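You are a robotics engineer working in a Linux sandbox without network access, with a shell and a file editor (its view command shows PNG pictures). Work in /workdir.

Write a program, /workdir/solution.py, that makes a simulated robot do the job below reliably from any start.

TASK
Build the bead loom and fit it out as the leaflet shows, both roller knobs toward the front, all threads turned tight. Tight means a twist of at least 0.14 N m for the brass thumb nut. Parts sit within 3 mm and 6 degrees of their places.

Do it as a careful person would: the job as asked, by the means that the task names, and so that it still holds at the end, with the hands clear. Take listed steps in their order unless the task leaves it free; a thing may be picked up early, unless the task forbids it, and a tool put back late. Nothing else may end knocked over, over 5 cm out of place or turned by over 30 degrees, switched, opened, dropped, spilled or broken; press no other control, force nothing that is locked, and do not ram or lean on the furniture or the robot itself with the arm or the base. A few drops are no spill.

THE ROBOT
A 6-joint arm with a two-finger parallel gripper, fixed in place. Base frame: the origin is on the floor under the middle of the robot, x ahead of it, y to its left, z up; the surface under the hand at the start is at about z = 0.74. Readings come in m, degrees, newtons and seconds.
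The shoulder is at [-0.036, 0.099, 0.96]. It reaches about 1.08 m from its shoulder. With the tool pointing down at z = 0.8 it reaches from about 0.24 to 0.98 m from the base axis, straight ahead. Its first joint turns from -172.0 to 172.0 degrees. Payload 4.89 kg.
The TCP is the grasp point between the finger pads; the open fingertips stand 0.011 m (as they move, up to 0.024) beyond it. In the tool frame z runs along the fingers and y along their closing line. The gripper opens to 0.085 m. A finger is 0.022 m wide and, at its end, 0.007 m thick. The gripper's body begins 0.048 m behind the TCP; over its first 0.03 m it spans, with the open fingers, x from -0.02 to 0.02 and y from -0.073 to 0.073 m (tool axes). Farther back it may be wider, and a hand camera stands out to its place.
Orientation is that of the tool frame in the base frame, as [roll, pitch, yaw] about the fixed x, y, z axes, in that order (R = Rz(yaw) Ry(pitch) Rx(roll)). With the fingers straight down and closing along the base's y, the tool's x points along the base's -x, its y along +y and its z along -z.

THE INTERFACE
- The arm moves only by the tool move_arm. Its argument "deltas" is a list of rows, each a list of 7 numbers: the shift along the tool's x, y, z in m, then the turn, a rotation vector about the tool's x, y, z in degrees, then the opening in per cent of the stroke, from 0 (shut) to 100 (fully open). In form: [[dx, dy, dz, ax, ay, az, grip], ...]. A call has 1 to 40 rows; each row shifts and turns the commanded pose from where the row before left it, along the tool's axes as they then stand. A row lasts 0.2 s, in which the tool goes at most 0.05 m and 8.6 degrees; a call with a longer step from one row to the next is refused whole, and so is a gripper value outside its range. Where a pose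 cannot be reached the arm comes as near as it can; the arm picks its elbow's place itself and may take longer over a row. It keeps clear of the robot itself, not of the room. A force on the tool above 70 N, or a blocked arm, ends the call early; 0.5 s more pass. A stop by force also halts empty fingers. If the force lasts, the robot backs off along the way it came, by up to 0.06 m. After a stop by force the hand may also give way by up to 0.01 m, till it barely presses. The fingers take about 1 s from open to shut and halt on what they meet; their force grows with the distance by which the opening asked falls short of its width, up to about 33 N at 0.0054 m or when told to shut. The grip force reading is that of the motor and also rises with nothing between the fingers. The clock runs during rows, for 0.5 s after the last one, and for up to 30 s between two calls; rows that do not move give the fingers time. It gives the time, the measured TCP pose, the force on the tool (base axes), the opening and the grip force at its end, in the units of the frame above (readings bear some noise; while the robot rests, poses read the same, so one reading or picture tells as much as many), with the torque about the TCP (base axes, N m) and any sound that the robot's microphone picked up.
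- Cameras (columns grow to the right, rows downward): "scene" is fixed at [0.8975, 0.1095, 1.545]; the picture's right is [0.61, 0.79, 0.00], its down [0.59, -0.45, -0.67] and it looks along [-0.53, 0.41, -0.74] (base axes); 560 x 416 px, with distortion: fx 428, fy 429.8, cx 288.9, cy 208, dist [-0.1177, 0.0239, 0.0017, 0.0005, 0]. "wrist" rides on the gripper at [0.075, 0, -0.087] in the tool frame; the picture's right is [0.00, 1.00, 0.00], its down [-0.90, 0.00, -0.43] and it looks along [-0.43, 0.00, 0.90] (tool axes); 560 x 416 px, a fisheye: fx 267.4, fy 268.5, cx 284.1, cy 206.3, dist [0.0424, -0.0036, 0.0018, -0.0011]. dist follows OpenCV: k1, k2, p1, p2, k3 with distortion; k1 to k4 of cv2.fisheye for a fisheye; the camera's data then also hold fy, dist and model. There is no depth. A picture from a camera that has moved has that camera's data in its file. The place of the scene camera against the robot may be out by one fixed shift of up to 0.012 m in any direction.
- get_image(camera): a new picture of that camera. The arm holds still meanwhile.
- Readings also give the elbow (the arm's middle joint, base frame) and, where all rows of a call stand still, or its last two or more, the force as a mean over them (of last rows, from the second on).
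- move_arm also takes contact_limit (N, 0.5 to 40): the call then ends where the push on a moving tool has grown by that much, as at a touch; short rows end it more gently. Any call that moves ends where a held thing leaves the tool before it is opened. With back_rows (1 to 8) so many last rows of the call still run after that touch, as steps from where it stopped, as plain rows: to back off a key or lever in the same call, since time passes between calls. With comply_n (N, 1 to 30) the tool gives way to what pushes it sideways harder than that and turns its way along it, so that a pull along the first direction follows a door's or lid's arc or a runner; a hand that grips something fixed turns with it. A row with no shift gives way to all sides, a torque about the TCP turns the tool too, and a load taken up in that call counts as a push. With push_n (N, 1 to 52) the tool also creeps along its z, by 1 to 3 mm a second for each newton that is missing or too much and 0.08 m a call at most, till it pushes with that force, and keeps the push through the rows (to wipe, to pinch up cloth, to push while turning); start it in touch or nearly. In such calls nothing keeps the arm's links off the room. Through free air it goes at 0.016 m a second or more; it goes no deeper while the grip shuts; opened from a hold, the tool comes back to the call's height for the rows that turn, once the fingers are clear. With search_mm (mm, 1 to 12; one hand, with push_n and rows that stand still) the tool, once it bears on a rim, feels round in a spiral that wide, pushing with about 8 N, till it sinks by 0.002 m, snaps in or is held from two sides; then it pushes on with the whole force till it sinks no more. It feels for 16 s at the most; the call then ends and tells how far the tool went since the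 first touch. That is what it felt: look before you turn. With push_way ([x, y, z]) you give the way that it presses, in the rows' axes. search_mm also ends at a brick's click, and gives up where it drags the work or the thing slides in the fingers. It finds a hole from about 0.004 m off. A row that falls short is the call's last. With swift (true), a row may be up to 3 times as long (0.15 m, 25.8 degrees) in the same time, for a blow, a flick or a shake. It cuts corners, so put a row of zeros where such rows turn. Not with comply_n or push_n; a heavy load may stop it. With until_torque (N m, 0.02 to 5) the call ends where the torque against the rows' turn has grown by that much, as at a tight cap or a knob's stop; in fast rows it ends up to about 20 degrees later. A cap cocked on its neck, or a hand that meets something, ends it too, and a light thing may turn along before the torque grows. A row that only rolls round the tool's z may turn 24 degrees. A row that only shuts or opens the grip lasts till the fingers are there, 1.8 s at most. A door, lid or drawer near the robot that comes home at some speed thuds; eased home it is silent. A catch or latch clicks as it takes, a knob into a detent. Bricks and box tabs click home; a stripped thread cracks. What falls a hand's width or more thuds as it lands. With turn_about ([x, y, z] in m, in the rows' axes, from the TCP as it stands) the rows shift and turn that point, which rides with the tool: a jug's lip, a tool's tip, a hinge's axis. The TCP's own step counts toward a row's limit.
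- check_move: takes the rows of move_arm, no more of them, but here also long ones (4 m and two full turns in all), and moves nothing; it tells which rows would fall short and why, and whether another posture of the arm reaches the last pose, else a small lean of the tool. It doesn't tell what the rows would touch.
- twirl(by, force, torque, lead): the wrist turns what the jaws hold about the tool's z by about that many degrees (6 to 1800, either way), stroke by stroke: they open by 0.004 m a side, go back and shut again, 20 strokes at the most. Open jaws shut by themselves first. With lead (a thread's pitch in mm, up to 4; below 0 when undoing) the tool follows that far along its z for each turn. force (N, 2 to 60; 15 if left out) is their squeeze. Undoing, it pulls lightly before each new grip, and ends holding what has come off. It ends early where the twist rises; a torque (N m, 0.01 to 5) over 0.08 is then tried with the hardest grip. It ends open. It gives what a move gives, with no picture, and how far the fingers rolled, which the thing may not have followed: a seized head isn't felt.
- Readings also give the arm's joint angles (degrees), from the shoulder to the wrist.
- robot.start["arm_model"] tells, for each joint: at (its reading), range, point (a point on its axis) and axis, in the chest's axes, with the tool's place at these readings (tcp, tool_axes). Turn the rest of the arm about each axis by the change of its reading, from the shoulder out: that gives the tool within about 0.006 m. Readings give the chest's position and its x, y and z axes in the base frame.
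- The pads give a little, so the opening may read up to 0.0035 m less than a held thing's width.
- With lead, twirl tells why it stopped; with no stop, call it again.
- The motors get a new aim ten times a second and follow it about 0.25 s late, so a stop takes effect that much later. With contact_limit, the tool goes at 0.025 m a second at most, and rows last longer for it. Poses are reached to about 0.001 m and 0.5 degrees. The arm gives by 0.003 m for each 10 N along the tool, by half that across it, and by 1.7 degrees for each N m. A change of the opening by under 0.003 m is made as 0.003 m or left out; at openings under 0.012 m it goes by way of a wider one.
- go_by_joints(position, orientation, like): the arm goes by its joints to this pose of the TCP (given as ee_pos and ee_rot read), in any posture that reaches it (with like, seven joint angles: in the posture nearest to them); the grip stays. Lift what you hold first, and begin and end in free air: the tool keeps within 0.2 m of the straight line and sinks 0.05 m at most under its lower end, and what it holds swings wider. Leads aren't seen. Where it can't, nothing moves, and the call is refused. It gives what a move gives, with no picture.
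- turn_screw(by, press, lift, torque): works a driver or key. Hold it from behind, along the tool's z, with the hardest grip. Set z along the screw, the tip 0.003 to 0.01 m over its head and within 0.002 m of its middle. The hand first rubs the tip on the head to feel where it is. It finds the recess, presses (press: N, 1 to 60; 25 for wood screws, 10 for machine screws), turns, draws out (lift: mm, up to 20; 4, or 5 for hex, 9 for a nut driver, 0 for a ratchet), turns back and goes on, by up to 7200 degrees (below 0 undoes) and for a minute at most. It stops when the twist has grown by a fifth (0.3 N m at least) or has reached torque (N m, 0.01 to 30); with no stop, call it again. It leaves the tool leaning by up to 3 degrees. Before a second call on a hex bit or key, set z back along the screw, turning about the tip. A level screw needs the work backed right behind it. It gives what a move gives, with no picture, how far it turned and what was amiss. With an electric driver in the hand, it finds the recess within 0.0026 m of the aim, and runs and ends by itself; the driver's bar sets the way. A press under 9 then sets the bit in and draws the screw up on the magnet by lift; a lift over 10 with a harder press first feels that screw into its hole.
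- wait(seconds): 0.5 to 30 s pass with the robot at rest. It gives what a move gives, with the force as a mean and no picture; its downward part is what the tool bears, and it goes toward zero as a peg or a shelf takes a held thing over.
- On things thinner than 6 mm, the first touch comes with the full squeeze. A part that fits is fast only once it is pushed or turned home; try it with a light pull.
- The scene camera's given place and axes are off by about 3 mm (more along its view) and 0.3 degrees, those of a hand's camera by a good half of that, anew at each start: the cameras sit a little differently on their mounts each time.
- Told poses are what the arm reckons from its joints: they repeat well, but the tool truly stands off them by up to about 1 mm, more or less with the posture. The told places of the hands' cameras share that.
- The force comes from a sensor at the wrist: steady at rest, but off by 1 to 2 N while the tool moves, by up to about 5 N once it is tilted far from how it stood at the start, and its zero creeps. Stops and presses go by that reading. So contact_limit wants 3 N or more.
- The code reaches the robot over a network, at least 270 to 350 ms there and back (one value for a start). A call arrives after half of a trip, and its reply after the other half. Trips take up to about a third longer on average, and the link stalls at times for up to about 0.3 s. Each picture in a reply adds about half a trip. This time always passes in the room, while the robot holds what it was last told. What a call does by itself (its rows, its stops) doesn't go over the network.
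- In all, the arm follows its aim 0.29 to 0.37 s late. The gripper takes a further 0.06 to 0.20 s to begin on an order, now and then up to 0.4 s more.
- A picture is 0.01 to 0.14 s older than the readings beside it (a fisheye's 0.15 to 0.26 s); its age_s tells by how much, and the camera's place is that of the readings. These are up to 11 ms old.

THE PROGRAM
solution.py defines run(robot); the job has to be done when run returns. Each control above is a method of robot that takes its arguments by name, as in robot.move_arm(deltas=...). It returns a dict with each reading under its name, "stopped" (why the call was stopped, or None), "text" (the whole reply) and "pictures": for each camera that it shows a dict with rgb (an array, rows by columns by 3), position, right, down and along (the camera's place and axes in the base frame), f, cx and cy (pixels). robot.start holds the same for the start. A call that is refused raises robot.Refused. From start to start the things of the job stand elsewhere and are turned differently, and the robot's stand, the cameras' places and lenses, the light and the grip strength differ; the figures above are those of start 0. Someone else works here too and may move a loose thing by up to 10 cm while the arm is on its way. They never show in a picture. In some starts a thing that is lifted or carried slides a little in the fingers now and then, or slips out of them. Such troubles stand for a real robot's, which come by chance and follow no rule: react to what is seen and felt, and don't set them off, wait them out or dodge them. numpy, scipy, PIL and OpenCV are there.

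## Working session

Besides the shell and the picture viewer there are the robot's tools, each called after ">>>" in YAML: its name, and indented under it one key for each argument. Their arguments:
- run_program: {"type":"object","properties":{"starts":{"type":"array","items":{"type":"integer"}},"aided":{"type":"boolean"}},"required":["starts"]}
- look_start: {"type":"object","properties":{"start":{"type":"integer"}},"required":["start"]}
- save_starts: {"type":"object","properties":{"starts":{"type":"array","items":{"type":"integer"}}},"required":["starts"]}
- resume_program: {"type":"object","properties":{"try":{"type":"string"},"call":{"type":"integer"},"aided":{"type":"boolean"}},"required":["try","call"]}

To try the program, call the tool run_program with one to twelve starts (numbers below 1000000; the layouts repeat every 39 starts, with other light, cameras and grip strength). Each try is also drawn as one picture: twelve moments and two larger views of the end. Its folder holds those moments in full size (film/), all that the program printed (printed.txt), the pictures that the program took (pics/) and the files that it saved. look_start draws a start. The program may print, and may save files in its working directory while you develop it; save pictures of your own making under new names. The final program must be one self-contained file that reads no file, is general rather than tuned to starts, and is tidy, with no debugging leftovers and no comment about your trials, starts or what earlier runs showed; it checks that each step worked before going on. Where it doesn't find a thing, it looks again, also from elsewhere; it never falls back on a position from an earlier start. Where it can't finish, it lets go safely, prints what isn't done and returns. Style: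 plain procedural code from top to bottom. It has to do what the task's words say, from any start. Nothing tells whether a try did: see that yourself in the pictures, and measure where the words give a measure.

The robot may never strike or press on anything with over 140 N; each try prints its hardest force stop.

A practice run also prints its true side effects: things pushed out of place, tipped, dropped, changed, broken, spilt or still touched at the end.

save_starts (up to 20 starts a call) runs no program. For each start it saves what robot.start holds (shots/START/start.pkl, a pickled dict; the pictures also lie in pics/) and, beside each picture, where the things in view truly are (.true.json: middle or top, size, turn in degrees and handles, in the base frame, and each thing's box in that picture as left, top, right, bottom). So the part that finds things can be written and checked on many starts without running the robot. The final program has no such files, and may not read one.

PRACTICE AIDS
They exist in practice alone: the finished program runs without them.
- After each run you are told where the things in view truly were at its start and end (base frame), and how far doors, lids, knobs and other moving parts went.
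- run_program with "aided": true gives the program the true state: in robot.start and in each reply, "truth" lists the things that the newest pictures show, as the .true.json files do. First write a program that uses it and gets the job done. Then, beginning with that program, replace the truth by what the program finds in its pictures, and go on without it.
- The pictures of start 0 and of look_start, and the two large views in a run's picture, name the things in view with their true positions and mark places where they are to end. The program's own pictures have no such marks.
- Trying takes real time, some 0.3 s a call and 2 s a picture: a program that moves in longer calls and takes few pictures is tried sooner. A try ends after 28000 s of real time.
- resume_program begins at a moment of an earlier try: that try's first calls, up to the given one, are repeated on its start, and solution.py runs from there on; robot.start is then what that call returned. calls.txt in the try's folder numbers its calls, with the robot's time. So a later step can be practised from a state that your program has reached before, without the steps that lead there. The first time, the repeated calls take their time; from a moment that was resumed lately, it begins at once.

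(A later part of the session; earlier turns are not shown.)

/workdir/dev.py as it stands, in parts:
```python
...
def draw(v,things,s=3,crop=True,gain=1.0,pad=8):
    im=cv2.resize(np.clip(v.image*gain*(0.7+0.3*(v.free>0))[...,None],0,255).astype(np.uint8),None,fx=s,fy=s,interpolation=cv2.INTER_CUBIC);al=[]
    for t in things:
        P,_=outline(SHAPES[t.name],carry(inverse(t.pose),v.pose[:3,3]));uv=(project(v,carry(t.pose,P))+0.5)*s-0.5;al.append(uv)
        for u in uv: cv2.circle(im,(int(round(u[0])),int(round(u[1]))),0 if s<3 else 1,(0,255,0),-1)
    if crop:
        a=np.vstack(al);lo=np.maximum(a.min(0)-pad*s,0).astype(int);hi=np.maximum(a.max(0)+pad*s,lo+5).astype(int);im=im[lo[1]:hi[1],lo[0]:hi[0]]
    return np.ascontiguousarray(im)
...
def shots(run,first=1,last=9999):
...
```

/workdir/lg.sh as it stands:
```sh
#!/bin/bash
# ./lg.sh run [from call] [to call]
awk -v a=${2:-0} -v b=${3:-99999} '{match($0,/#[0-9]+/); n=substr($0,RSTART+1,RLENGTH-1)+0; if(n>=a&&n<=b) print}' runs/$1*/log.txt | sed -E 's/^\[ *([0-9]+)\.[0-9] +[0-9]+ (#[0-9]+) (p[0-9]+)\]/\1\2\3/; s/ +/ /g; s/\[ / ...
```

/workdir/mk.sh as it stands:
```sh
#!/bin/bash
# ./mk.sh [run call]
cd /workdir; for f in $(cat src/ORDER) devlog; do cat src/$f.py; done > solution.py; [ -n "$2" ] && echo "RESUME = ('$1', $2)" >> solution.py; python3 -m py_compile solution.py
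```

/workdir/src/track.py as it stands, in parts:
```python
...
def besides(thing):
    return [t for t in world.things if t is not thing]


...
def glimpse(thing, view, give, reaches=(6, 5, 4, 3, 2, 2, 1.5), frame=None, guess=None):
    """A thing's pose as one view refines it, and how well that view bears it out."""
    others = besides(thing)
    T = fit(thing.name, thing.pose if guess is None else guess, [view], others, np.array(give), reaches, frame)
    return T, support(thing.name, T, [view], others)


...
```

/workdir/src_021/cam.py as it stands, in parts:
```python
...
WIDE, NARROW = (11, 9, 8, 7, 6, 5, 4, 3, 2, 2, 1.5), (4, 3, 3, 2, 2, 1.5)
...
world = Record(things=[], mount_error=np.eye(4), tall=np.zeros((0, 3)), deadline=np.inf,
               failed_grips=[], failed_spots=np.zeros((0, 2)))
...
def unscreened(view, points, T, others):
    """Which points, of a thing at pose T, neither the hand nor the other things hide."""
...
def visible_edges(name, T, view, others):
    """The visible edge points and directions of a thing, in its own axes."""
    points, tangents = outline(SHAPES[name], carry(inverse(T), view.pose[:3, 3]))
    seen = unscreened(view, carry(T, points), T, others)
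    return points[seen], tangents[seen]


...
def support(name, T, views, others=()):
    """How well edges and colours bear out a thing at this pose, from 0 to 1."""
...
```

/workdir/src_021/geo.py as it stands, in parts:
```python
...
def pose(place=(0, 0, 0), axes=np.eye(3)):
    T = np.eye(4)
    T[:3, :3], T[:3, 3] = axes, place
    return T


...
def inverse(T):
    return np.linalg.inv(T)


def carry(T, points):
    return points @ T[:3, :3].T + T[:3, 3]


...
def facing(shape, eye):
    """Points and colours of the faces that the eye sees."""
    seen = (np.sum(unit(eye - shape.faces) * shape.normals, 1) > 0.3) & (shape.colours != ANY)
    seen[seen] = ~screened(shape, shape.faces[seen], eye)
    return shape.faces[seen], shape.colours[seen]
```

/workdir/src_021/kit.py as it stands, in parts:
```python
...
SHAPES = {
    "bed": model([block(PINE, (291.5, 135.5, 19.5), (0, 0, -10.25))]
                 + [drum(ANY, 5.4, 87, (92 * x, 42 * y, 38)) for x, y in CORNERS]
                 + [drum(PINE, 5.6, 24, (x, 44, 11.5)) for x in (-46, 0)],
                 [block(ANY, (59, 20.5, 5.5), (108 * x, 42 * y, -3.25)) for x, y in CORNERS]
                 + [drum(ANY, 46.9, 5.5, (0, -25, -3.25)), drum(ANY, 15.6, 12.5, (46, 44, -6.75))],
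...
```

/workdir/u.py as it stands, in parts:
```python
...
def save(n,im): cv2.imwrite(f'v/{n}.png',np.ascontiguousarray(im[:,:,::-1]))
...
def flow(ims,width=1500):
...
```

```bash
cd /workdir && grep -h -E "TWIRL|tight|SETBACK" runs/021_start5[16]/log.txt | cut -c1-330; diff <(sed -n '/^def tighten/,/^def seat_part/p' src_021/job.py) <(sed -n '/^def tighten/,/^def seat_part/p' src/job.py); W=150 ./lg.sh 021_start51 330 420 | head -70
```

```text
[ 716.0  2414 #276 p75] SETBACK the arm did not arrive (stopped in row 4: the held thing left the tool; the commanded pose is now the measured one)
[ 919.1  3902 #344 p92] SETBACK the nut is not where it was
[1110.9  4992 #401 p103]    TWIRL 21.0 [    0.      0.      0.     -5.     -0.5 -2393.7] the twist at the wrist rose to the torque asked for time: 1110.9 | ee_pos: [0.6105, -0.0132, 0.8588] | ee_rot: [-179.8, -0.1, 143.6] | contact_force: [-0.2, 1.4, 1.1] | mean force: [-0.07, 1.43, 1.02] | torque: [-0.19, -0.05, 0.01] | finger_
[1442.5  7373 #499 p117]    TWIRL 5.7 [  -0.3    0.     0.3    2.7   -0.2 1557.8] the twist at the wrist rose to the torque asked for time: 1442.5 | ee_pos: [0.7141, 0.1402, 0.8588] | ee_rot: [179.9, -0.1, 174.8] | contact_force: [0.3, 1.7, 1.2] | mean force: [0.03, 1.93, 1.27] | torque: [-0.22, 0.01, 0.01] | finger_gap: 0.0319 
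[ 973.5  5540 #350 p83]    TWIRL -4.1 [ -1.   -1.    0.2   4.    0.2 874.2] None time: 973.5 | ee_pos: [0.2429, 0.4302, 0.859] | ee_rot: [179.8, 0.1, -125.7] | contact_force: [0.0, 0.8, 0.4] | mean force: [0.02, 0.73, 0.51] | torque: [-0.08, 0.01, -0.01] | finger_gap: 0.0325 | grip_force: 0.0 | joint angles: [50.2, 9.6, 0.0, 125
[ 995.3  5772 #354 p83]    TWIRL 9.7 [  0.5   0.2   0.4 -10.5  -2.4 640.3] the twist at the wrist rose to the torque asked for time: 995.3 | ee_pos: [0.2444, 0.4314, 0.8592] | ee_rot: [-179.4, -0.1, -139.1] | contact_force: [-0.2, 0.4, 0.5] | mean force: [-0.21, 0.57, 0.58] | torque: [-0.02, -0.01, 0.0] | finger_gap: 0.032 | gri
[1164.2  7180 #408 p93] SETBACK the nut is not where it was
[1203.5  7269 #424 p98] SETBACK the nut is not where it was
[1255.6  7399 #448 p107] SETBACK the nut is not where it was
[1318.8  7531 #475 p116] SETBACK the nut is not where it was
[1513.0  8591 #540 p129]    TWIRL 33.6 [  -0.3   -0.2   -0.1   -4.4    2.3 -512.2] the twist at the wrist rose to the torque asked for time: 1513.0 | ee_pos: [0.4262, 0.437, 0.8584] | ee_rot: [-179.8, -0.2, -177.1] | contact_force: [0.1, 0.2, 1.1] | mean force: [-0.11, 0.14, 0.95] | torque: [0.0, 0.04, 0.03] | finger_gap: 0.0325
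1,11c1,5
< def tighten(T, first, last, slow):
<     """Give a nut that has run down its last twist; tell whether it is tight."""
<     middle = (first + last) / 2
<     take_nut(T, middle)
<     if slow:  # dev
<         reply = roll(min(60, last - middle), 3, until_torque=TIGHT)  # dev
<         log("   SLOW", round(np.degrees(arm.joints[5]) - middle, 1), reply["stopped"], reply["torque"])  # dev
<         if reply["stopped"]: return True  # dev
<         take_nut(T, middle)  # dev
<     reply = note(arm.robot.twirl(by=180, torque=TIGHT, lead=1))
<     log("   TWIRL", round(np.degrees(arm.joints[5]) - middle, 1), difference(T, arm.pose) * 1e3, reply["stopped"], reply["text"])  # dev
---
> def tighten(T, first, last, twist):
>     """Give a nut that has run down its last twist (N m); tell whether it is tight."""
>     take_nut(T, (first + last) / 2)
>     reply = note(arm.robot.twirl(by=min(60.0, (last - first) / 2), torque=twist, lead=1))
>     log("   TWIRL", twist, round(np.degrees(arm.joints[5]) - (first + last) / 2, 1), reply["text"].split("fingers rolled")[-1])  # dev
25c19,20
<     for stroke in range(THREAD_TURN // (last - first) + 5):
---
>     strokes = THREAD_TURN // (last - first) + 1
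>     for stroke in range(strokes + 5):
29c24
<         if resisted and tighten(T, first, last, NUTS.index(place) % 2 == 0):
---
>         if resisted and tighten(T, first, last, TIGHT if stroke < strokes + 2 else JUST_TIGHT):
874#330p90 turned 3 -165 165 165 None [.02, .07, .01] [.4, .6, 1.6]
884#332p90 turned 4 -165 165 165 None [-.16, .07, .03] [-1.9, -.8, .4]
893#334p90 turned 5 -165 165 165 None [-.12, -.04, .03] [-2.9, -.9, .3]
901#336p90 turned 6 -165 165 16 stopped in row 10: the torque grew by the amount asked; the commanded pose is now the measured one [-.26, -.09, -.02] 
908#338p90 SLOW 15.9 stopped in row 7: the torque grew by the amount asked; the commanded pose is now the measured one [-.21, -.04, -.13]
912#341p91 loom .63 [-.4 .3 .2 -. .1 -2.7]
912#341p91 seated nut .66 [-.1 -.1 1.1 9.5 -10.7 . ]
912#341p91 CHECKPOINT 13 rss 488 cpu 141
912#341p91 PLAN True nut [.8071 -.0383 .7549] 3.11 .022 [-. -. 20.8364] lean 0 0 [.6097 -.0115 .8374]
919#344p92 pick nut .0 [. . . . . .]
919#344p92 SETBACK the nut is not where it was
934#352p93 off aim [.1 1.7 -1.1 -3. -1.7 1.7]
954#359p96 refit nut .0 [. . .]
954#359p96 found nut .69 [.756 -.1066 .755 ] 0
954#359p96 PLAN True nut [.756 -.1066 .755 ] 2.89 .022 [. -. 20.8364] lean 0 0 [.6097 -.0115 .8374]
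970#362p97 off aim [.7 -1.1 1.4 1.5 .9 3.5]
979#368p100 close nut [.6695 .67 ] [.4219 -.1736 .0406] 0
979#368p100 PLAN True nut [.7564 -.1068 .755 ] 3.03 .022 [-. -. 20.8364] lean 0 0 [.6097 -.0115 .8374]
998#372p101 pick nut .66 [-.3 .6 . .1 -.2 . ]
998#372p101 twins [.66 .46]
1004#374p101 gap .0217 .022 [-.5 .2 .5 -1.3 -1. 2.3]
1009#377p102 hold nut [.59 .59 .19 .28 .17 .18 .63 .64 .64 .64 .33 .3 .64 .61] [-.1 .2 -. .1 .6 -. ]
1009#377p102 loom .66 [-. -.6 . -.2 .2 2.6]
1015#379p102 lowered [-.5 -.2 -.8 .9 1.2 .5] [.2, 2.3, .8]
1019#382p103 loom .63 [.2 -1.1 . -. -. 3.7]
1019#382p103 seated nut .6 [-.4 .2 .2 -5.3 -.5 . ]
1033#387p103 turned 0 -165 165 165 None [-.13, -.02, .03] [1.6, 5.1, 5.6]
1043#389p103 turned 1 -165 165 165 None [-.27, .08, .04] [3.4, 2.4, .7]
1053#391p103 turned 2 -165 165 165 None [-.2, .02, .03] [-2.3, -.3, .7]
1063#393p103 turned 3 -165 165 165 None [-.34, -.04, .03] [-1.2, -2.4, 1.5]
1073#395p103 turned 4 -165 165 165 None [-.28, .1, .04] [-.9, -2.7, 1.4]
1086#397p103 turned 5 -165 165 165 None [-.24, -.03, .03] [-1.7, -2.2, .5]
1095#399p103 turned 6 -165 165 17 stopped in row 9: the torque grew by the amount asked; the commanded pose is now the measured one [-.32, .07, -.07] 
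1110#401p103 TWIRL 21.0 [. . . -5. -.5 -2393.7] the twist at the wrist rose to the torque asked for time: 1110.9 | ee_pos: [.6105, -.0132, .8588] | ee
1114#404p104 loom .72 [.8 .4 -.3 .1 .3 -1.2]
1114#404p104 seated nut .67 [-.8 -.4 .5 3.6 -23.5 . ]
1114#404p104 CHECKPOINT 14 rss 488 cpu 155
1114#404p104 PLAN True nut [.779 .0163 .755 ] 3.11 .022 [-. . 20.8364] lean 0 0 [.6444 .1867 .8369]
1126#407p105 pick nut .57 [-.5 .2 -. -. . -. ]
1126#407p105 twins [.56 .49]
1132#409p105 gap .0217 .022 [.1 -.8 .2 -1.2 1.3 -5.7]
1142#412p106 hold nut [.58 .16 .25 .25 .14 .22 .61 .62 .61 .61 .32 .26 .61 .59] [-.2 .2 -.2 .1 .5 -. ]
1142#412p106 loom .62 [-.1 .9 . -. -.1 -2.6]
1147#414p106 lowered [1.2 .1 6.2 -1.7 -.5 -8.1] [.0, 1.8, 1.4]
1150#415p106 lowered [.1 -.3 6.1 -.7 1. .6] [.4, 1.6, 1.3]
1153#416p106 lowered [-.3 .2 6. -.7 1. 5.8] [.4, 1.4, 1.0]
1157#417p106 lowered [-.2 -.1 -.2 -.7 1. .6] [.0, 1.7, 1.4]
1160#420p107 loom .69 [.1 -.1 .1 -.1 . -.8]
1160#420p107 seated nut .6 [-.4 -.6 1.3 1.5 14.3 -. ]
```

```bash
cd /workdir && ./mk.sh && tail -2 solution.py && rm -rf src_025 && cp -r src src_025 && pgrep -fa stub.py
```

```text
    checkpoint()
RIGHT_FROM = 30
```

>>> run_program:
  starts: [122,128,138,146,148,133,149]

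```text
start 122: the program ran to its end; ended at 1827 s after 606 calls; force stops 0; side effects: none; picture: runs/025_start122/film.png
truly, at the start (base frame, m): bead loom bed middle [0.487, 0.42, 0.791], turned -87.0 degrees; loom cheek middle [0.135, 0.469, 0.779], turned -92.0 degrees; loom cheek middle [0.018, 0.534, 0.771], turned -123.0 degrees; loom cheek middle [0.239, 0.511, 0.779], turned -51.0 degrees; warp roller middle [0.64, 0.335, 0.76], turned 0.0 degrees; warp comb middle [0.674, 0.439, 0.759], turned -143.0 degrees; warp roller middle [0.697, 0.335, 0.76], turned 0.0 degrees; loom bridge middle [0.258, 0.358, 0.752], turned 21.0 degrees; warp comb middle [0.799, 0.435, 0.759], turned 93.0 degrees; red thread spool middle [0.786, 0.394, 0.766], turned -9.0 degrees; blue thread spool middle [0.864, 0.394, 0.753], turned 93.0 degrees; yellow needle case middle [0.733, 0.495, 0.778], turned 0.0 degrees; seed bead tin middle [0.791, 0.495, 0.761], turned 0.0 degrees; brass thumb nut middle [0.622, 0.442, 0.755], turned -77.0 degrees; brass thumb nut middle [0.596, 0.334, 0.749], turned -57.0 degrees; brass thumb nut middle [0.868, 0.292, 0.747], turned -137.0 degrees
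truly, at the end (base frame, m): bead loom bed middle [0.486, 0.418, 0.791], turned -88.0 degrees; loom cheek middle [0.524, 0.528, 0.786], turned 92.0 degrees; loom cheek middle [0.447, 0.309, 0.786], turned -88.0 degrees; loom cheek middle [0.532, 0.312, 0.786], turned -88.0 degrees; loom cheek middle [0.44, 0.525, 0.786], turned 92.0 degrees; warp roller middle [0.482, 0.297, 0.806], turned -88.0 degrees; loom bridge middle [0.49, 0.31, 0.824], turned -88.0 degrees; warp comb middle [0.489, 0.326, 0.834], turned 92.0 degrees; warp roller middle [0.473, 0.539, 0.806], turned -88.0 degrees; loom bridge middle [0.483, 0.527, 0.824], turned 92.0 degrees; warp comb middle [0.483, 0.51, 0.834], turned 92.0 degrees; red thread spool middle [0.528, 0.466, 0.778], turned -172.0 degrees; blue thread spool middle [0.53, 0.42, 0.778], turned 31.0 degrees; yellow needle case middle [0.531, 0.374, 0.777], turned -133.0 degrees; seed bead tin middle [0.462, 0.417, 0.767], turned -123.0 degrees; brass thumb nut middle [0.525, 0.512, 0.837], turned -176.0 degrees
Setback: the arm did not arrive (stopped in row 1: the held thing left the tool; the commanded pose is now the measured one)
The loom is built.

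start 128: the program ran to its end; ended at 1888 s after 633 calls; force stops 0; side effects: none; picture: runs/025_start128/film.png
truly, at the start (base frame, m): bead loom bed middle [0.408, 0.505, 0.791], turned 88.0 degrees; loom cheek middle [-0.026, 0.583, 0.779], turned 176.0 degrees; loom cheek middle [-0.121, 0.636, 0.749], turned 105.0 degrees; loom cheek middle [0.104, 0.567, 0.779], turned 139.0 degrees; loom cheek middle [0.082, 0.636, 0.779], turned -4.0 degrees; warp roller middle [0.541, 0.485, 0.76], turned 0.0 degrees; loom bridge middle [-0.03, 0.416, 0.754], turned -179.0 degrees; warp comb middle [0.721, 0.607, 0.759], turned -34.0 degrees; warp roller middle [0.598, 0.485, 0.76], turned 0.0 degrees; loom bridge middle [0.072, 0.418, 0.754], turned -166.0 degrees; warp comb middle [0.659, 0.431, 0.759], turned -66.0 degrees; red thread spool middle [0.53, 0.645, 0.766], turned 0.0 degrees; blue thread spool middle [0.58, 0.669, 0.766], turned -100.0 degrees; yellow needle case middle [0.633, 0.645, 0.778], turned 0.0 degrees; seed bead tin middle [0.752, 0.692, 0.753], turned 174.0 degrees; brass thumb nut middle [0.756, 0.494, 0.747], turned -13.0 degrees
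truly, at the end (base frame, m): bead loom bed middle [0.407, 0.505, 0.791], turned 87.0 degrees; loom cheek middle [0.371, 0.615, 0.786], turned 87.0 degrees; loom cheek middle [0.454, 0.611, 0.786], turned 87.0 degrees; loom cheek middle [0.36, 0.399, 0.786], turned -93.0 degrees; loom cheek middle [0.444, 0.395, 0.786], turned -93.0 degrees; warp roller middle [0.421, 0.626, 0.806], turned 87.0 degrees; loom bridge middle [0.412, 0.613, 0.824], turned 87.0 degrees; warp comb middle [0.402, 0.413, 0.834], turned 87.0 degrees; warp roller middle [0.41, 0.384, 0.806], turned 87.0 degrees; loom bridge middle [0.402, 0.397, 0.824], turned -93.0 degrees; warp comb middle [0.412, 0.597, 0.834], turned -93.0 degrees; red thread spool middle [0.361, 0.461, 0.778], turned 93.0 degrees; blue thread spool middle [0.364, 0.507, 0.778], turned 100.0 degrees; yellow needle case middle [0.366, 0.553, 0.777], turned 96.0 degrees; seed bead tin middle [0.432, 0.503, 0.767], turned -79.0 degrees; brass thumb nut middle [0.454, 0.595, 0.837], turned 153.0 degrees
Setback: the cheek does not seem to sit right
Setback: the nut did not come up
The loom is built.

start 138: the program ran to its end; ended at 591 s after 224 calls; force stops 0; side effects: none; picture: runs/025_start138/film.png
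truly, at the start (base frame, m): bead loom bed middle [0.373, 0.421, 0.791], turned -1.0 degrees; loom cheek middle [0.019, 0.451, 0.779], turned 31.0 degrees; loom cheek middle [0.033, 0.5, 0.779], turned -180.0 degrees; loom cheek middle [-0.068, 0.38, 0.749], turned -144.0 degrees; loom cheek middle [0.152, 0.524, 0.779], turned 48.0 degrees; warp roller middle [0.58, 0.326, 0.76], turned 0.0 degrees; loom bridge middle [0.033, 0.337, 0.754], turned -180.0 degrees; warp comb middle [0.782, 0.324, 0.747], turned 18.0 degrees; warp roller middle [0.637, 0.326, 0.76], turned 0.0 degrees; loom bridge middle [0.155, 0.255, 0.753], turned -131.0 degrees; warp comb middle [0.695, 0.263, 0.759], turned -44.0 degrees; red thread spool middle [0.553, 0.512, 0.766], turned -99.0 degrees; blue thread spool middle [0.621, 0.486, 0.766], turned 0.0 degrees; yellow needle case middle [0.672, 0.486, 0.778], turned 0.0 degrees; seed bead tin middle [0.777, 0.491, 0.758], turned 57.0 degrees; brass thumb nut middle [0.683, 0.423, 0.755], turned 22.0 degrees
truly, at the end (base frame, m): bead loom bed middle [0.373, 0.421, 0.791], turned -1.0 degrees; loom cheek middle [0.019, 0.451, 0.779], turned 31.0 degrees; loom cheek middle [0.033, 0.5, 0.779], turned -180.0 degrees; loom cheek middle [-0.068, 0.38, 0.749], turned -144.0 degrees; loom cheek middle [0.152, 0.524, 0.779], turned 48.0 degrees; warp roller middle [0.58, 0.326, 0.76], turned 0.0 degrees; loom bridge middle [0.033, 0.337, 0.754], turned -180.0 degrees; warp comb middle [0.782, 0.324, 0.747], turned 18.0 degrees; warp roller middle [0.637, 0.326, 0.76], turned 0.0 degrees; loom bridge middle [0.155, 0.255, 0.753], turned -131.0 degrees; warp comb middle [0.695, 0.263, 0.759], turned -44.0 degrees; red thread spool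 middle [0.553, 0.512, 0.766], turned -99.0 degrees; blue thread spool middle [0.621, 0.486, 0.766], turned 0.0 degrees; yellow needle case middle [0.672, 0.486, 0.778], turned 0.0 degrees; seed bead tin middle [0.777, 0.491, 0.758], turned 57.0 degrees; brass thumb nut middle [0.683, 0.423, 0.755], turned 22.0 degrees
Setback: a needle case near by has been moved
Setback: a needle case near by has been moved
Setback: a needle case near by has been moved
Setback: a needle case near by has been moved
Setback: a needle case near by has been moved
Setback: a needle case near by has been moved
Setback: a needle case near by has been moved
Stopping: the tin could not be put in place
Not done: tin, needle case, blue spool, red spool, cheek, cheek, cheek, cheek, roller, roller, bridge, bridge, nut, nut, nut, nut, comb, comb

start 146: the program ran to its end; ended at 1521 s after 515 calls; force stops 0; side effects: none; picture: runs/025_start146/film.png
truly, at the start (base frame, m): bead loom bed middle [0.46, 0.447, 0.791], turned -2.0 degrees; loom cheek middle [0.071, 0.578, 0.779], turned 103.0 degrees; loom cheek middle [0.071, 0.483, 0.779], turned 89.0 degrees; loom cheek middle [0.158, 0.522, 0.779], turned -27.0 degrees; loom cheek middle [0.256, 0.578, 0.779], turned -3.0 degrees; warp roller middle [0.69, 0.385, 0.76], turned 0.0 degrees; loom bridge middle [0.089, 0.332, 0.754], turned 18.0 degrees; warp comb middle [0.839, 0.33, 0.759], turned 64.0 degrees; warp roller middle [0.747, 0.385, 0.76], turned 0.0 degrees; loom bridge middle [0.204, 0.386, 0.754], turned 171.0 degrees; warp comb middle [0.783, 0.349, 0.759], turned 10.0 degrees; red thread spool middle [0.622, 0.537, 0.753], turned 94.0 degrees; blue thread spool middle [0.817, 0.444,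 0.766], turned -159.0 degrees; yellow needle case middle [0.783, 0.545, 0.778], turned 0.0 degrees; seed bead tin middle [0.844, 0.583, 0.759], turned 64.0 degrees; brass thumb nut middle [0.702, 0.574, 0.755], turned 144.0 degrees
truly, at the end (base frame, m): bead loom bed middle [0.461, 0.446, 0.791], turned -2.0 degrees; loom cheek middle [0.351, 0.408, 0.786], turned 178.0 degrees; loom cheek middle [0.567, 0.401, 0.786], turned -2.0 degrees; loom cheek middle [0.57, 0.484, 0.786], turned -2.0 degrees; loom cheek middle [0.354, 0.492, 0.786], turned 178.0 degrees; warp roller middle [0.34, 0.443, 0.806], turned -2.0 degrees; loom bridge middle [0.353, 0.45, 0.824], turned 178.0 degrees; warp comb middle [0.369, 0.449, 0.834], turned 178.0 degrees; warp roller middle [0.581, 0.434, 0.806], turned -2.0 degrees; loom bridge middle [0.569, 0.442, 0.824], turned -2.0 degrees; warp comb middle [0.552, 0.442, 0.834], turned -2.0 degrees; red thread spool middle [0.417, 0.492, 0.778], turned 39.0 degrees; blue thread spool middle [0.462, 0.49, 0.778], turned -56.0 degrees; yellow needle case middle [0.508, 0.488, 0.777], turned -8.0 degrees; seed bead tin middle [0.46, 0.421, 0.767], turned 153.0 degrees; brass thumb nut middle [0.367, 0.407, 0.837], turned 132.0 degrees
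The loom is built.

start 148: the program ran to its end; ended at 1802 s after 617 calls; force stops 0; side effects: none; picture: runs/025_start148/film.png
truly, at the start (base frame, m): bead loom bed middle [0.475, 0.412, 0.791], turned 61.0 degrees; loom cheek middle [0.212, 0.44, 0.779], turned 137.0 degrees; loom cheek middle [0.292, 0.483, 0.779], turned -107.0 degrees; loom cheek middle [0.228, 0.51, 0.779], turned 154.0 degrees; loom cheek middle [0.292, 0.365, 0.779], turned -85.0 degrees; warp roller middle [0.691, 0.335, 0.76], turned 0.0 degrees; warp comb middle [0.805, 0.335, 0.761], turned 0.0 degrees; warp roller middle [0.748, 0.335, 0.76], turned 0.0 degrees; loom bridge middle [0.122, 0.461, 0.754], turned 6.0 degrees; warp comb middle [0.824, 0.244, 0.747], turned -120.0 degrees; red thread spool middle [0.661, 0.502, 0.766], turned 58.0 degrees; blue thread spool middle [0.736, 0.555, 0.753], turned 178.0 degrees; yellow needle case middle [0.783, 0.495, 0.778], turned 0.0 degrees; seed bead tin middle [0.858, 0.51, 0.761], turned -118.0 degrees; brass thumb nut middle [0.837, 0.427, 0.755], turned -138.0 degrees; brass thumb nut middle [0.67, 0.43, 0.755], turned -165.0 degrees
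truly, at the end (base frame, m): bead loom bed middle [0.473, 0.412, 0.791], turned 61.0 degrees; loom cheek middle [0.488, 0.527, 0.786], turned 61.0 degrees; loom cheek middle [0.458, 0.297, 0.786], turned -118.0 degrees; loom cheek middle [0.562, 0.486, 0.786], turned 61.0 degrees; loom cheek middle [0.385, 0.337, 0.786], turned -118.0 degrees; warp roller middle [0.537, 0.515, 0.806], turned 61.0 degrees; loom bridge middle [0.525, 0.507, 0.824], turned 61.0 degrees; warp comb middle [0.517, 0.492, 0.834], turned 61.0 degrees; warp roller middle [0.422, 0.302, 0.806], turned 62.0 degrees; loom bridge middle [0.422, 0.316, 0.824], turned -119.0 degrees; warp comb middle [0.43, 0.331, 0.834], turned 61.0 degrees; red thread spool middle [0.412, 0.392, 0.778], turned 148.0 degrees; blue thread spool middle [0.434, 0.433, 0.778], turned -136.0 degrees; yellow needle case middle [0.457, 0.473, 0.777], turned -111.0 degrees; seed bead tin middle [0.495, 0.4, 0.767], turned -136.0 degrees; brass thumb nut middle [0.392, 0.351, 0.837], turned 96.0 degrees
Setback: the comb did not come up
The loom is built.

start 133: the program ran to its end; ended at 2238 s after 819 calls; force stops 0; side effects: none; picture: runs/025_start133/film.png
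truly, at the start (base frame, m): bead loom bed middle [0.577, 0.05, 0.791], turned -45.0 degrees; loom cheek middle [0.396, 0.424, 0.779], turned 14.0 degrees; loom cheek middle [0.436, 0.377, 0.779], turned -161.0 degrees; loom cheek middle [0.272, 0.235, 0.779], turned 178.0 degrees; loom cheek middle [0.348, 0.161, 0.779], turned 110.0 degrees; warp roller middle [0.69, -0.145, 0.76], turned -45.0 degrees; loom bridge middle [0.289, 0.332, 0.753], turned 22.0 degrees; warp comb middle [0.621, -0.148, 0.743], turned -148.0 degrees; warp roller middle [0.73, -0.185, 0.76], turned -45.0 degrees; loom bridge middle [0.425, 0.275, 0.754], turned 71.0 degrees; warp comb middle [0.706, -0.069, 0.751], turned 142.0 degrees; red thread spool middle [0.734, -0.024, 0.762], turned 42.0 degrees; blue thread spool middle [0.84, -0.069, 0.766], turned -44.0 degrees; yellow needle case middle [0.868, -0.098, 0.778], turned -45.0 degrees; seed bead tin middle [0.909, -0.139, 0.761], turned -45.0 degrees; brass thumb nut middle [0.725, -0.265, 0.755], turned 120.0 degrees
truly, at the end (base frame, m): bead loom bed middle [0.575, 0.049, 0.791], turned -46.0 degrees; loom cheek middle [0.62, -0.057, 0.786], turned -46.0 degrees; loom cheek middle [0.529, 0.156, 0.786], turned 134.0 degrees; loom cheek middle [0.68, 0.001, 0.786], turned -46.0 degrees; loom cheek middle [0.469, 0.097, 0.786], turned 134.0 degrees; warp roller middle [0.655, -0.042, 0.806], turned -46.0 degrees; loom bridge middle [0.499, 0.126, 0.824], turned 134.0 degrees; warp comb middle [0.511, 0.115, 0.834], turned -45.0 degrees; warp roller middle [0.485, 0.131, 0.806], turned -46.0 degrees; loom bridge middle [0.651, -0.028, 0.824], turned -45.0 degrees; warp comb middle [0.639, -0.016, 0.834], turned -46.0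 degrees; red thread spool middle [0.574, 0.113, 0.778], turned 94.0 degrees; blue thread spool middle [0.606, 0.08, 0.778], turned -74.0 degrees; yellow needle case middle [0.638, 0.047, 0.777], turned 173.0 degrees; seed bead tin middle [0.557, 0.031, 0.767], turned -99.0 degrees; brass thumb nut middle [0.48, 0.086, 0.837], turned 179.0 degrees
Setback: the arm did not arrive (stopped in row 7: the held thing left the tool; the commanded pose is now the measured one)
Setback: the arm did not arrive (stopped in row 13: the held thing left the tool; the commanded pose is now the measured one)
Setback: the fingers did not close squarely on the comb
Setback: the fingers did not close squarely on the comb
Setback: the fingers met something on their way to the comb
The loom is built.

start 149: the program ran to its end; ended at 1757 s after 598 calls; force stops 0; side effects: none; picture: runs/025_start149/film.png
truly, at the start (base frame, m): bead loom bed middle [0.473, 0.505, 0.791], turned -165.0 degrees; loom cheek middle [0.135, 0.477, 0.779], turned -33.0 degrees; loom cheek middle [0.135, 0.552, 0.779], turned 173.0 degrees; loom cheek middle [0.214, 0.459, 0.779], turned -165.0 degrees; loom cheek middle [0.238, 0.54, 0.779], turned -7.0 degrees; warp roller middle [0.691, 0.385, 0.76], turned 0.0 degrees; loom bridge middle [0.15, 0.347, 0.754], turned -107.0 degrees; warp comb middle [0.648, 0.321, 0.751], turned 8.0 degrees; warp roller middle [0.748, 0.385, 0.76], turned 0.0 degrees; loom bridge middle [0.277, 0.331, 0.754], turned 77.0 degrees; warp comb middle [0.872, 0.46, 0.759], turned -67.0 degrees; red thread spool middle [0.844, 0.319, 0.766], turned -179.0 degrees; blue thread spool middle [0.724, 0.609, 0.753], turned -176.0 degrees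; yellow needle case middle [0.783, 0.545, 0.778], turned 0.0 degrees; seed bead tin middle [0.866, 0.557, 0.761], turned 11.0 degrees; brass thumb nut middle [0.687, 0.487, 0.755], turned 180.0 degrees
truly, at the end (base frame, m): bead loom bed middle [0.472, 0.506, 0.791], turned -165.0 degrees; loom cheek middle [0.587, 0.493, 0.786], turned 15.0 degrees; loom cheek middle [0.379, 0.437, 0.786], turned -165.0 degrees; loom cheek middle [0.565, 0.575, 0.786], turned 15.0 degrees; loom cheek middle [0.357, 0.518, 0.786], turned -164.0 degrees; warp roller middle [0.353, 0.481, 0.806], turned -165.0 degrees; loom bridge middle [0.367, 0.478, 0.824], turned -165.0 degrees; warp comb middle [0.383, 0.482, 0.834], turned -165.0 degrees; warp roller middle [0.586, 0.544, 0.806], turned -164.0 degrees; loom bridge middle [0.576, 0.534, 0.824], turned 15.0 degrees; warp comb middle [0.56, 0.53, 0.834], turned -165.0 degrees; red thread spool middle [0.527, 0.476, 0.778], turned -23.0 degrees; blue thread spool middle [0.483, 0.463, 0.778], turned 109.0 degrees; yellow needle case middle [0.439, 0.451, 0.777], turned 83.0 degrees; seed bead tin middle [0.465, 0.53, 0.767], turned 175.0 degrees; brass thumb nut middle [0.394, 0.441, 0.837], turned 10.0 degrees
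Setback: the nut has slid in the fingers
Setback: the nut is not where it was
The loom is built.
```

```bash
cd /workdir && W=200 ./lg.sh 025_start138 0 130 | grep -v "off aim"
```

```text
14#6p3 bed .69 [.3733 .4206 .7599]
39#19p9 trays [np.float64(0.55), np.float64(0.46)] raised 1643 1107
66#27p13 mount [2.2 2.8 -1.9 2.3 1.9 .2] [.3734 .4208 .7599] -1.0151332786317955
131#60p28 found roller .67 [.6372 .3334 .7601] 90 .65 [.5802 .3333 .7599] 90
131#60p28 found bridge .78 [.1553 .2545 .7525] 7 .74 [.0337 .3366 .754 ] 0
131#60p28 found cheek .85 [.1522 .5236 .7794] 0 .85 [.0332 .4996 .7793] 0 .78 [-.0673 .3798 .7489] 90 .72 [.0192 .4505 .7793] 0
131#60p28 found tin .73 [.7773 .4905 .7586] 15
131#60p28 found red spool .69 [.5535 .5115 .7658] 0
131#60p28 found blue spool .55 [.6216 .4856 .7659] 0
131#60p28 found needle case .59 [.6726 .4855 .778 ] 0
131#60p28 found nut .71 [.6197 .4086 .755 ] 0 .69 [.6837 .4226 .7549] 0 .69 [.7267 .3765 .7549] 0 .53 [.79 .4064 .7467] 180
131#60p28 found comb .73 [.6948 .2627 .7591] 0 .58 [.7807 .3229 .7467] 119
131#60p28 CHECKPOINT 0 rss 429 cpu 82
131#60p28 PLAN False tin [.7773 .4905 .7586] 3.93 .0455 [-1.1393 -. 11.2028] lean 0 15 [.4094 .2768 .753 ]
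182#68p32 close tin [.7622 .7624] [-.1189 .1512 -.4773] 14
182#68p32 PLAN False tin [.7772 .4906 .7581] 3.93 .0455 [-1.1393 -. 11.2028] lean 1 15 [.4094 .2768 .753 ]
194#71p33 pick tin .72 [.1 .3 -. -. .6 .8]
194#71p33 neighbour needle case .0
194#71p33 SETBACK a needle case near by has been moved
223#84p37 PLAN False tin [.7773 .4909 .7581] 3.93 .0455 [-1.1393 -. 11.2028] lean 0 15 [.4094 .2768 .753 ]
237#87p38 pick tin .7 [.2 -.1 -. .1 .5 -5.8]
237#87p38 neighbour needle case .0
237#87p38 SETBACK a needle case near by has been moved
263#101p42 review loom .74 [-.2 -.1 . . .1 -.6]
263#101p42 seat tin [. . .] [.7 -.1 -16.1 4.2 -144.6 70.3]
293#111p46 PLAN False tin [.7775 .4908 .7581] 3.93 .0455 [-1.1393 -. 11.2028] lean 0 15 [.4091 .2767 .753 ]
306#114p47 pick tin .69 [-.1 -.1 -. -.1 .7 6.6]
306#114p47 neighbour needle case .0
306#114p47 SETBACK a needle case near by has been moved
332#127p51 review loom .73 [.1 .1 -.1 -.1 .1 .7]
332#127p51 seat tin [. . .] [.5 .4 -16.7 31.3 -133.2 468.8]
```

```bash
cd /workdir && for r in 122 128 146 148 133 149; do echo == $r; grep -h -E "TWIRL|SETBACK|FINAL.*False|HEARD|NO PLAN" runs/025_start$r/log.txt | sed -E 's/time: .*//' | cut -c1-190; done; cat dev.py | head -60; cat u.py
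```

```text
== 122
[ 648.5  1899 #235 p64] SETBACK the arm did not arrive (stopped in row 1: the held thing left the tool; the commanded pose is now the measured one)
[ 996.7  4103 #359 p90]    TWIRL 0.2 20.7 : 9.0 | strokes: 2 | stopped: the twist at the wrist rose to the torque asked for
[1133.0  5308 #396 p94]    TWIRL 0.2 24.4 : 9.0 | strokes: 2 | stopped: the twist at the wrist rose to the torque asked for
[1335.5  6627 #453 p104]    TWIRL 0.2 59.0 : 60.0 | strokes: 1
[1357.9  6793 #457 p104]    TWIRL 0.2 16.4 : 16.0 | strokes: 2 | stopped: the twist at the wrist rose to the torque asked for
[1624.4  7978 #537 p118]    TWIRL 0.2 59.1 : 60.0 | strokes: 1
[1649.6  8192 #541 p118]    TWIRL 0.2 36.9 : 60.0 | strokes: 2
[1672.6  8386 #545 p118]    TWIRL 0.2 3.9 : 26.0 | strokes: 2 | stopped: the twist at the wrist rose to the torque asked for
== 128
[ 453.2  1424 #166 p52] SETBACK the cheek does not seem to sit right
[ 894.5  2971 #335 p90] SETBACK the nut did not come up
[1132.6  4806 #407 p109]    TWIRL 0.2 6.6 : 0.0 | strokes: 2 | stopped: the twist at the wrist rose to the torque asked for
[1267.7  5958 #443 p113]    TWIRL 0.2 3.6 : 0.0 | strokes: 2 | stopped: the twist at the wrist rose to the torque asked for
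[1437.1  7338 #491 p119]    TWIRL 0.2 -2.7 : 0.0 | strokes: 2 | stopped: the twist at the wrist rose to the torque asked for
[1740.8  8618 #572 p133]    TWIRL 0.2 15.6 : 8.0 | strokes: 2 | stopped: the twist at the wrist rose to the torque asked for
== 146
[ 842.4  3695 #298 p80]    TWIRL 0.2 15.8 : 9.0 | strokes: 2 | stopped: the twist at the wrist rose to the torque asked for
[ 966.1  4908 #333 p84]    TWIRL 0.2 9.4 : 11.0 | strokes: 2 | stopped: the twist at the wrist rose to the torque asked for
[1150.0  6082 #388 p94]    TWIRL 0.2 24.0 : 19.0 | strokes: 2 | stopped: the twist at the wrist rose to the torque asked for
[1379.2  7223 #455 p106]    TWIRL 0.2 5.2 : 1.0 | strokes: 2 | stopped: the twist at the wrist rose to the torque asked for
== 148
[ 878.8  3858 #313 p79]    TWIRL 0.2 7.7 : 8.0 | strokes: 2 | stopped: the twist at the wrist rose to the torque asked for
[1005.1  5082 #348 p83]    TWIRL 0.2 27.9 : 18.0 | strokes: 2 | stopped: the twist at the wrist rose to the torque asked for
[1201.2  6394 #404 p93]    TWIRL 0.2 27.8 : 18.0 | strokes: 2 | stopped: the twist at the wrist rose to the torque asked for
[1433.9  7553 #472 p105]    TWIRL 0.2 31.5 : 27.0 | strokes: 2 | stopped: the twist at the wrist rose to the torque asked for
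[1637.4  8221 #550 p122] SETBACK the comb did not come up
== 133
[ 465.7  1537 #183 p54]    HEARD thud
[ 465.7  1537 #183 p54] SETBACK the arm did not arrive (stopped in row 7: the held thing left the tool; the commanded pose is now the measured one)
[ 943.6  4210 #352 p91]    TWIRL 0.2 15.5 : 8.0 | strokes: 2 | stopped: the twist at the wrist rose to the torque asked for
[1072.3  5517 #387 p95]    TWIRL 0.2 12.9 : 8.0 | strokes: 2 | stopped: the twist at the wrist rose to the torque asked for
[1198.9  6788 #422 p99]    TWIRL 0.2 29.8 : 13.0 | strokes: 2 | stopped: the twist at the wrist rose to the torque asked for
[1411.5  7842 #491 p111]    TWIRL 0.2 13.2 : 8.0 | strokes: 2 | stopped: the twist at the wrist rose to the torque asked for
[1505.7  8059 #523 p119]    HEARD thud
[1505.7  8059 #523 p119] SETBACK the arm did not arrive (stopped in row 13: the held thing left the tool; the commanded pose is now the measured one)
[1745.5  8736 #612 p143] SETBACK the fingers did not close squarely on the comb
[1834.0  8917 #651 p156] SETBACK the fingers did not close squarely on the comb
[1916.9  9107 #687 p169] SETBACK the fingers met something on their way to the comb
== 149
[ 877.9  3955 #317 p81]    TWIRL 0.2 15.1 : 45.0 | strokes: 2 | stopped: the twist at the wrist rose to the torque asked for
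[ 999.4  5128 #352 p85]    TWIRL 0.2 60.1 : 60.0 | strokes: 1
[1017.5  5270 #356 p85]    TWIRL 0.2 58.8 : 60.0 | strokes: 1
[1035.6  5431 #360 p85]    TWIRL 0.2 59.7 : 60.0 | strokes: 1
[1057.8  5643 #364 p85]    TWIRL 0.16 11.9 : 0.0 | strokes: 2 | stopped: the twist at the wrist rose to the torque asked for
[1191.5  6957 #400 p89]    TWIRL 0.2 69.6 : 60.0 | strokes: 2
[1214.6  7148 #404 p89]    TWIRL 0.2 21.2 : 16.0 | strokes: 2 | stopped: the twist at the wrist rose to the torque asked for
[1236.6  7200 #415 p92] SETBACK the nut has slid in the fingers
[1322.2  7401 #453 p106] SETBACK the nut is not where it was
[1529.1  8410 #518 p121]    TWIRL 0.2 58.4 : 60.0 | strokes: 1
[1547.3  8577 #522 p121]    TWIRL 0.2 59.6 : 60.0 | strokes: 1
[1572.4  8794 #526 p121]    TWIRL 0.2 60.9 : 60.0 | strokes: 2
[1594.5  8959 #530 p121]    TWIRL 0.16 11.8 : 1.0 | strokes: 2 | stopped: the twist at the wrist rose to the torque asked for
import pickle,sys,time,glob,json,os
os.environ.setdefault('OPENBLAS_NUM_THREADS','1')
for _f in open('/workdir/src/ORDER').read().split()+['devlog']: exec(compile(open(f'/workdir/src/{_f}.py').read(),f'src/{_f}.py','exec'))
np.set_printoptions(precision=3,suppress=True,linewidth=170)
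from u import save,grid,L,W,flow
NM={'bead loom bed':'bed','loom cheek':'cheek','loom bridge':'bridge','warp roller':'roller','warp comb':'comb','red thread spool':'red spool','blue thread spool':'blue spool','yellow needle case':'needle case','seed bead tin':'tin','brass thumb nut':'nut'}
def draw(v,things,s=3,crop=True,gain=1.0,pad=8):
    im=cv2.resize(np.clip(v.image*gain*(0.7+0.3*(v.free>0))[...,None],0,255).astype(np.uint8),None,fx=s,fy=s,interpolation=cv2.INTER_CUBIC);al=[]
    for t in things:
        P,_=outline(SHAPES[t.name],carry(inverse(t.pose),v.pose[:3,3]));uv=(project(v,carry(t.pose,P))+0.5)*s-0.5;al.append(uv)
        for u in uv: cv2.circle(im,(int(round(u[0])),int(round(u[1]))),0 if s<3 else 1,(0,255,0),-1)
    if crop:
        a=np.vstack(al);lo=np.maximum(a.min(0)-pad*s,0).astype(int);hi=np.maximum(a.max(0)+pad*s,lo+5).astype(int);im=im[lo[1]:hi[1],lo[0]:hi[0]]
    return np.ascontiguousarray(im)
def data(f):
    tr,out,t=L(f);V=[]
    for tag,c,r in out:
        c['rgb']=cv2.imdecode(c['rgb'],1);v=as_view(c,r['finger_gap']);v.tag=tag;V.append(v)
    return tr,V
def centre(t): return carry(t.pose,np.array([0,0,{'bed':.031,'roller':-.007}.get(t.name,0)]))
def versus(t,tr):
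    c=[x for x in tr if NM.get(x['name'])==t.name];tilt=angle(t.pose[:3,2],Z)
    if not c: return f'{t.name} {t.score:.2f} z{t.pose[2,3]*1e3:.0f} t{tilt:.0f}',False
    x=min(c,key=lambda x:np.linalg.norm(centre(t)-x['centre']));d=np.linalg.norm(centre(t)-x['centre'])*1e3;tt=x['tilt']
    if t.name=='roller': tilt=abs(tilt-90)
    if t.name in('nut','red spool','blue spool'): tilt=min(tilt,180-tilt);tt=min(tt,180-tt)
    if t.name=='nut' and d>15: return f'nut {t.score:.2f} z{t.pose[2,3]*1e3:.0f} t{tilt:.0f}',False
    yaw=(bearing(t.pose[:3,0])-x['yaw']+180)%360-180 if t.name in('bed','cheek','bridge') and tt<30 else 0
    bad=d>4 or abs(tilt-tt)>8 or abs(yaw)>5
    return f"{'**' if bad else ''}{t.name} {t.score:.2f} d{d:.1f}"+(f" t{tilt:.0f}/{tt}" if max(tilt,tt)>3 else '')+(f' yaw{yaw:.0f}' if abs(yaw)>2 else ''),bad
def load_survey(f):
    tr,shots,world.mount_error,th,world.tall,world.raised=L(f);V=[]
    for c,gap,tag in shots:
        c=dict(c);c['rgb']=cv2.imdecode(c['rgb'],1);v=as_view(c,gap);v.tag=tag;V.append(v)
    world.things=[Record(name=n,pose=T,score=1) for n,T in th];world.bed=world.things[0];world.sample_view=V[0]
    return tr,V
def plan_map(V=(),k=900,extra=()):
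    c=world.bed.pose[:2,3];im=np.full((k,k,3),255,np.uint8);f=lambda p:((p[...,:2]-c)*[1,-1]*k/1.3+k/2).astype(int)
    for p in f(world.tall): cv2.circle(im,tuple(p),1,(200,200,255),-1)
    for p in f(getattr(world,'raised',np.zeros((0,3)))): cv2.circle(im,tuple(p),1,(255,0,255),-1)
    for t in world.things:
        for p in f(carry(t.pose,SHAPES[t.name].edges)): cv2.circle(im,tuple(p),0,(0,0,0),-1)
    for v in V: cv2.arrowedLine(im,tuple(f(v.pose[:3,3])),tuple(f(v.tool[:3,3])),(255,0,0),1)
    cv2.circle(im,tuple(f(np.array([.06,0]))),8,(0,128,0),2)
    return im
def load_scene(f):
    tr,shots,world.mount_error,th,world.tall,world.raised=L(f+'/survey.pkl')
    world.things=[Record(name=n,pose=T,score=s) for n,T,s in L(f+'/things.pkl')];world.bed=world.things[0]
    st=L(f"shots/{int(f.split('start')[1])%39}/start.pkl");learn_arm(st);note(st);outline_table()
    c=dict(shots[0][0]);c['rgb']=cv2.imdecode(c['rgb'],1);world.sample_view=as_view(c,0.085)
    return tr
def shots(run,first=1,last=9999):
    f=open(glob.glob(f'runs/{run}*')[0]+'/shots.pkl','rb');out={};k=0
    while True:
        try: c,gap,n,err,things,held,truth=pickle.load(f)
        except EOFError: return out
        k+=1
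        if first<=k<=last:
            world.mount_error=err;c=dict(c);c['rgb']=cv2.imdecode(c['rgb'],1);v=as_view(c,gap);v.n=n;v.gap=gap;v.truth=truth;v.err=err
            v.things=[Record(name=a,pose=T) for a,T in things];v.held=None
from base import *
def L(p): return pickle.load(open(p,'rb'))
def W(p): return L(p)['pictures']['wrist']
def ortho(c,O,U,V,w,h,res=0.0003):
    xs=(np.arange(int(w/res))+0.5)*res-w/2; ys=(np.arange(int(h/res))+0.5)*res-h/2
    P=np.asarray(O)+xs[None,:,None]*np.asarray(U,float)+ys[:,None,None]*np.asarray(V,float)
    uv=project(c,P).astype(np.float32)
    return cv2.remap(c['rgb'],uv[...,0],uv[...,1],cv2.INTER_CUBIC)
def save(n,im): cv2.imwrite(f'v/{n}.png',np.ascontiguousarray(im[:,:,::-1]))
def grid(ims,n):
    h=max(i.shape[0] for i in ims);w=max(i.shape[1] for i in ims)
    ims=[np.pad(i,((0,h-i.shape[0]),(0,w-i.shape[1]),(0,0))) for i in ims]
    while len(ims)%n: ims.append(np.zeros_like(ims[0]))
    return np.vstack([np.hstack(ims[i:i+n]) for i in range(0,len(ims),n)])
def ruled(c,O,U,V,w,h,res,step=0.01,gain=1.0):
    im=np.clip(ortho(c,O,U,V,w,h,res)*gain,0,255).astype(np.uint8)
    H,Wd=im.shape[:2]
    for k in range(-30,31):
        x=int(round((k*step+w/2)/res)); y=int(round((k*step+h/2)/res))
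        if 0<=x<Wd:
            im[::4,x]=(0,255,255); cv2.putText(im,str(int(round(k*step*1000))),(x+1,10),0,0.35,(255,0,0),1)
        if 0<=y<H:
            im[y,::4]=(0,255,255); cv2.putText(im,str(int(round(-k*step*1000))),(1,y-1),0,0.35,(255,0,0),1)
    return im
def rz(a): return Rot.from_euler('z',a,degrees=True).as_matrix()
def flow(ims,width=1500):
    rows=[[]]
    for i in ims:
        i=i[:,:width]
        if sum(k.shape[1]+2 for k in rows[-1])+i.shape[1]>width and rows[-1]: rows.append([])
        rows[-1].append(i)
    R=[np.hstack([np.pad(i,((0,max(k.shape[0] for k in r)-i.shape[0]+2),(0,2),(0,0))) for i in r]) for r in rows]
    w=max(r.shape[1] for r in R)
    return np.vstack([np.pad(r,((0,0),(0,w-r.shape[1]),(0,0))) for r in R])
```

```bash
cd /workdir && sed -n 60,90p dev.py; cat > t50.py <<'E'
import os; os.environ['STUB']='1'
from dev import *
S=shots('025_start138',33,33); v=S[33]
world.things=v.things; world.mount_error=v.err
c=[t for t in v.things if t.name=='needle case'][0]
o=besides(c)
pts,tan=visible_edges(c.name,c.pose,v,o); print(len(pts))
fp,w=facing(SHAPES[c.name],carry(inverse(c.pose),v.pose[:3,3])); seen=unscreened(v,carry(c.pose,fp),c.pose,o); print(len(fp),seen.sum())
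print(glimpse(c,v,[0.001]*3+[0.03]*3,NARROW)[1], support(c.name,c.pose,[v],o))
save('a',flow([draw(v,[t for t in v.things if t.name in('tin','needle case')],2,False)]))
E
python3 t50.py
```

```text
            v.things=[Record(name=a,pose=T) for a,T in things];v.held=None
            if held: v.held=v.things[held[0]];v.hold=held[1];v.held.pose=v.tool@held[1]
            out[k]=v
def overlay(v,s=3,box=(130,60,430,340),things=None):
    im=cv2.resize(np.clip(v.image,0,255).astype(np.uint8),None,fx=s,fy=s,interpolation=cv2.INTER_CUBIC)
    for t in things if things is not None else v.things:
        P,_=visible_edges(t.name,t.pose,v,[o for o in v.things if o is not t])
        for u in (project(v,carry(t.pose,P))+0.5)*s-0.5 if len(P) else []: cv2.circle(im,(int(round(u[0])),int(round(u[1]))),1 if s>2 else 0,(0,255,0),-1)
    return np.ascontiguousarray(im[box[1]*s:box[3]*s,box[0]*s:box[2]*s])
51
12 0
0.0 0.0
```

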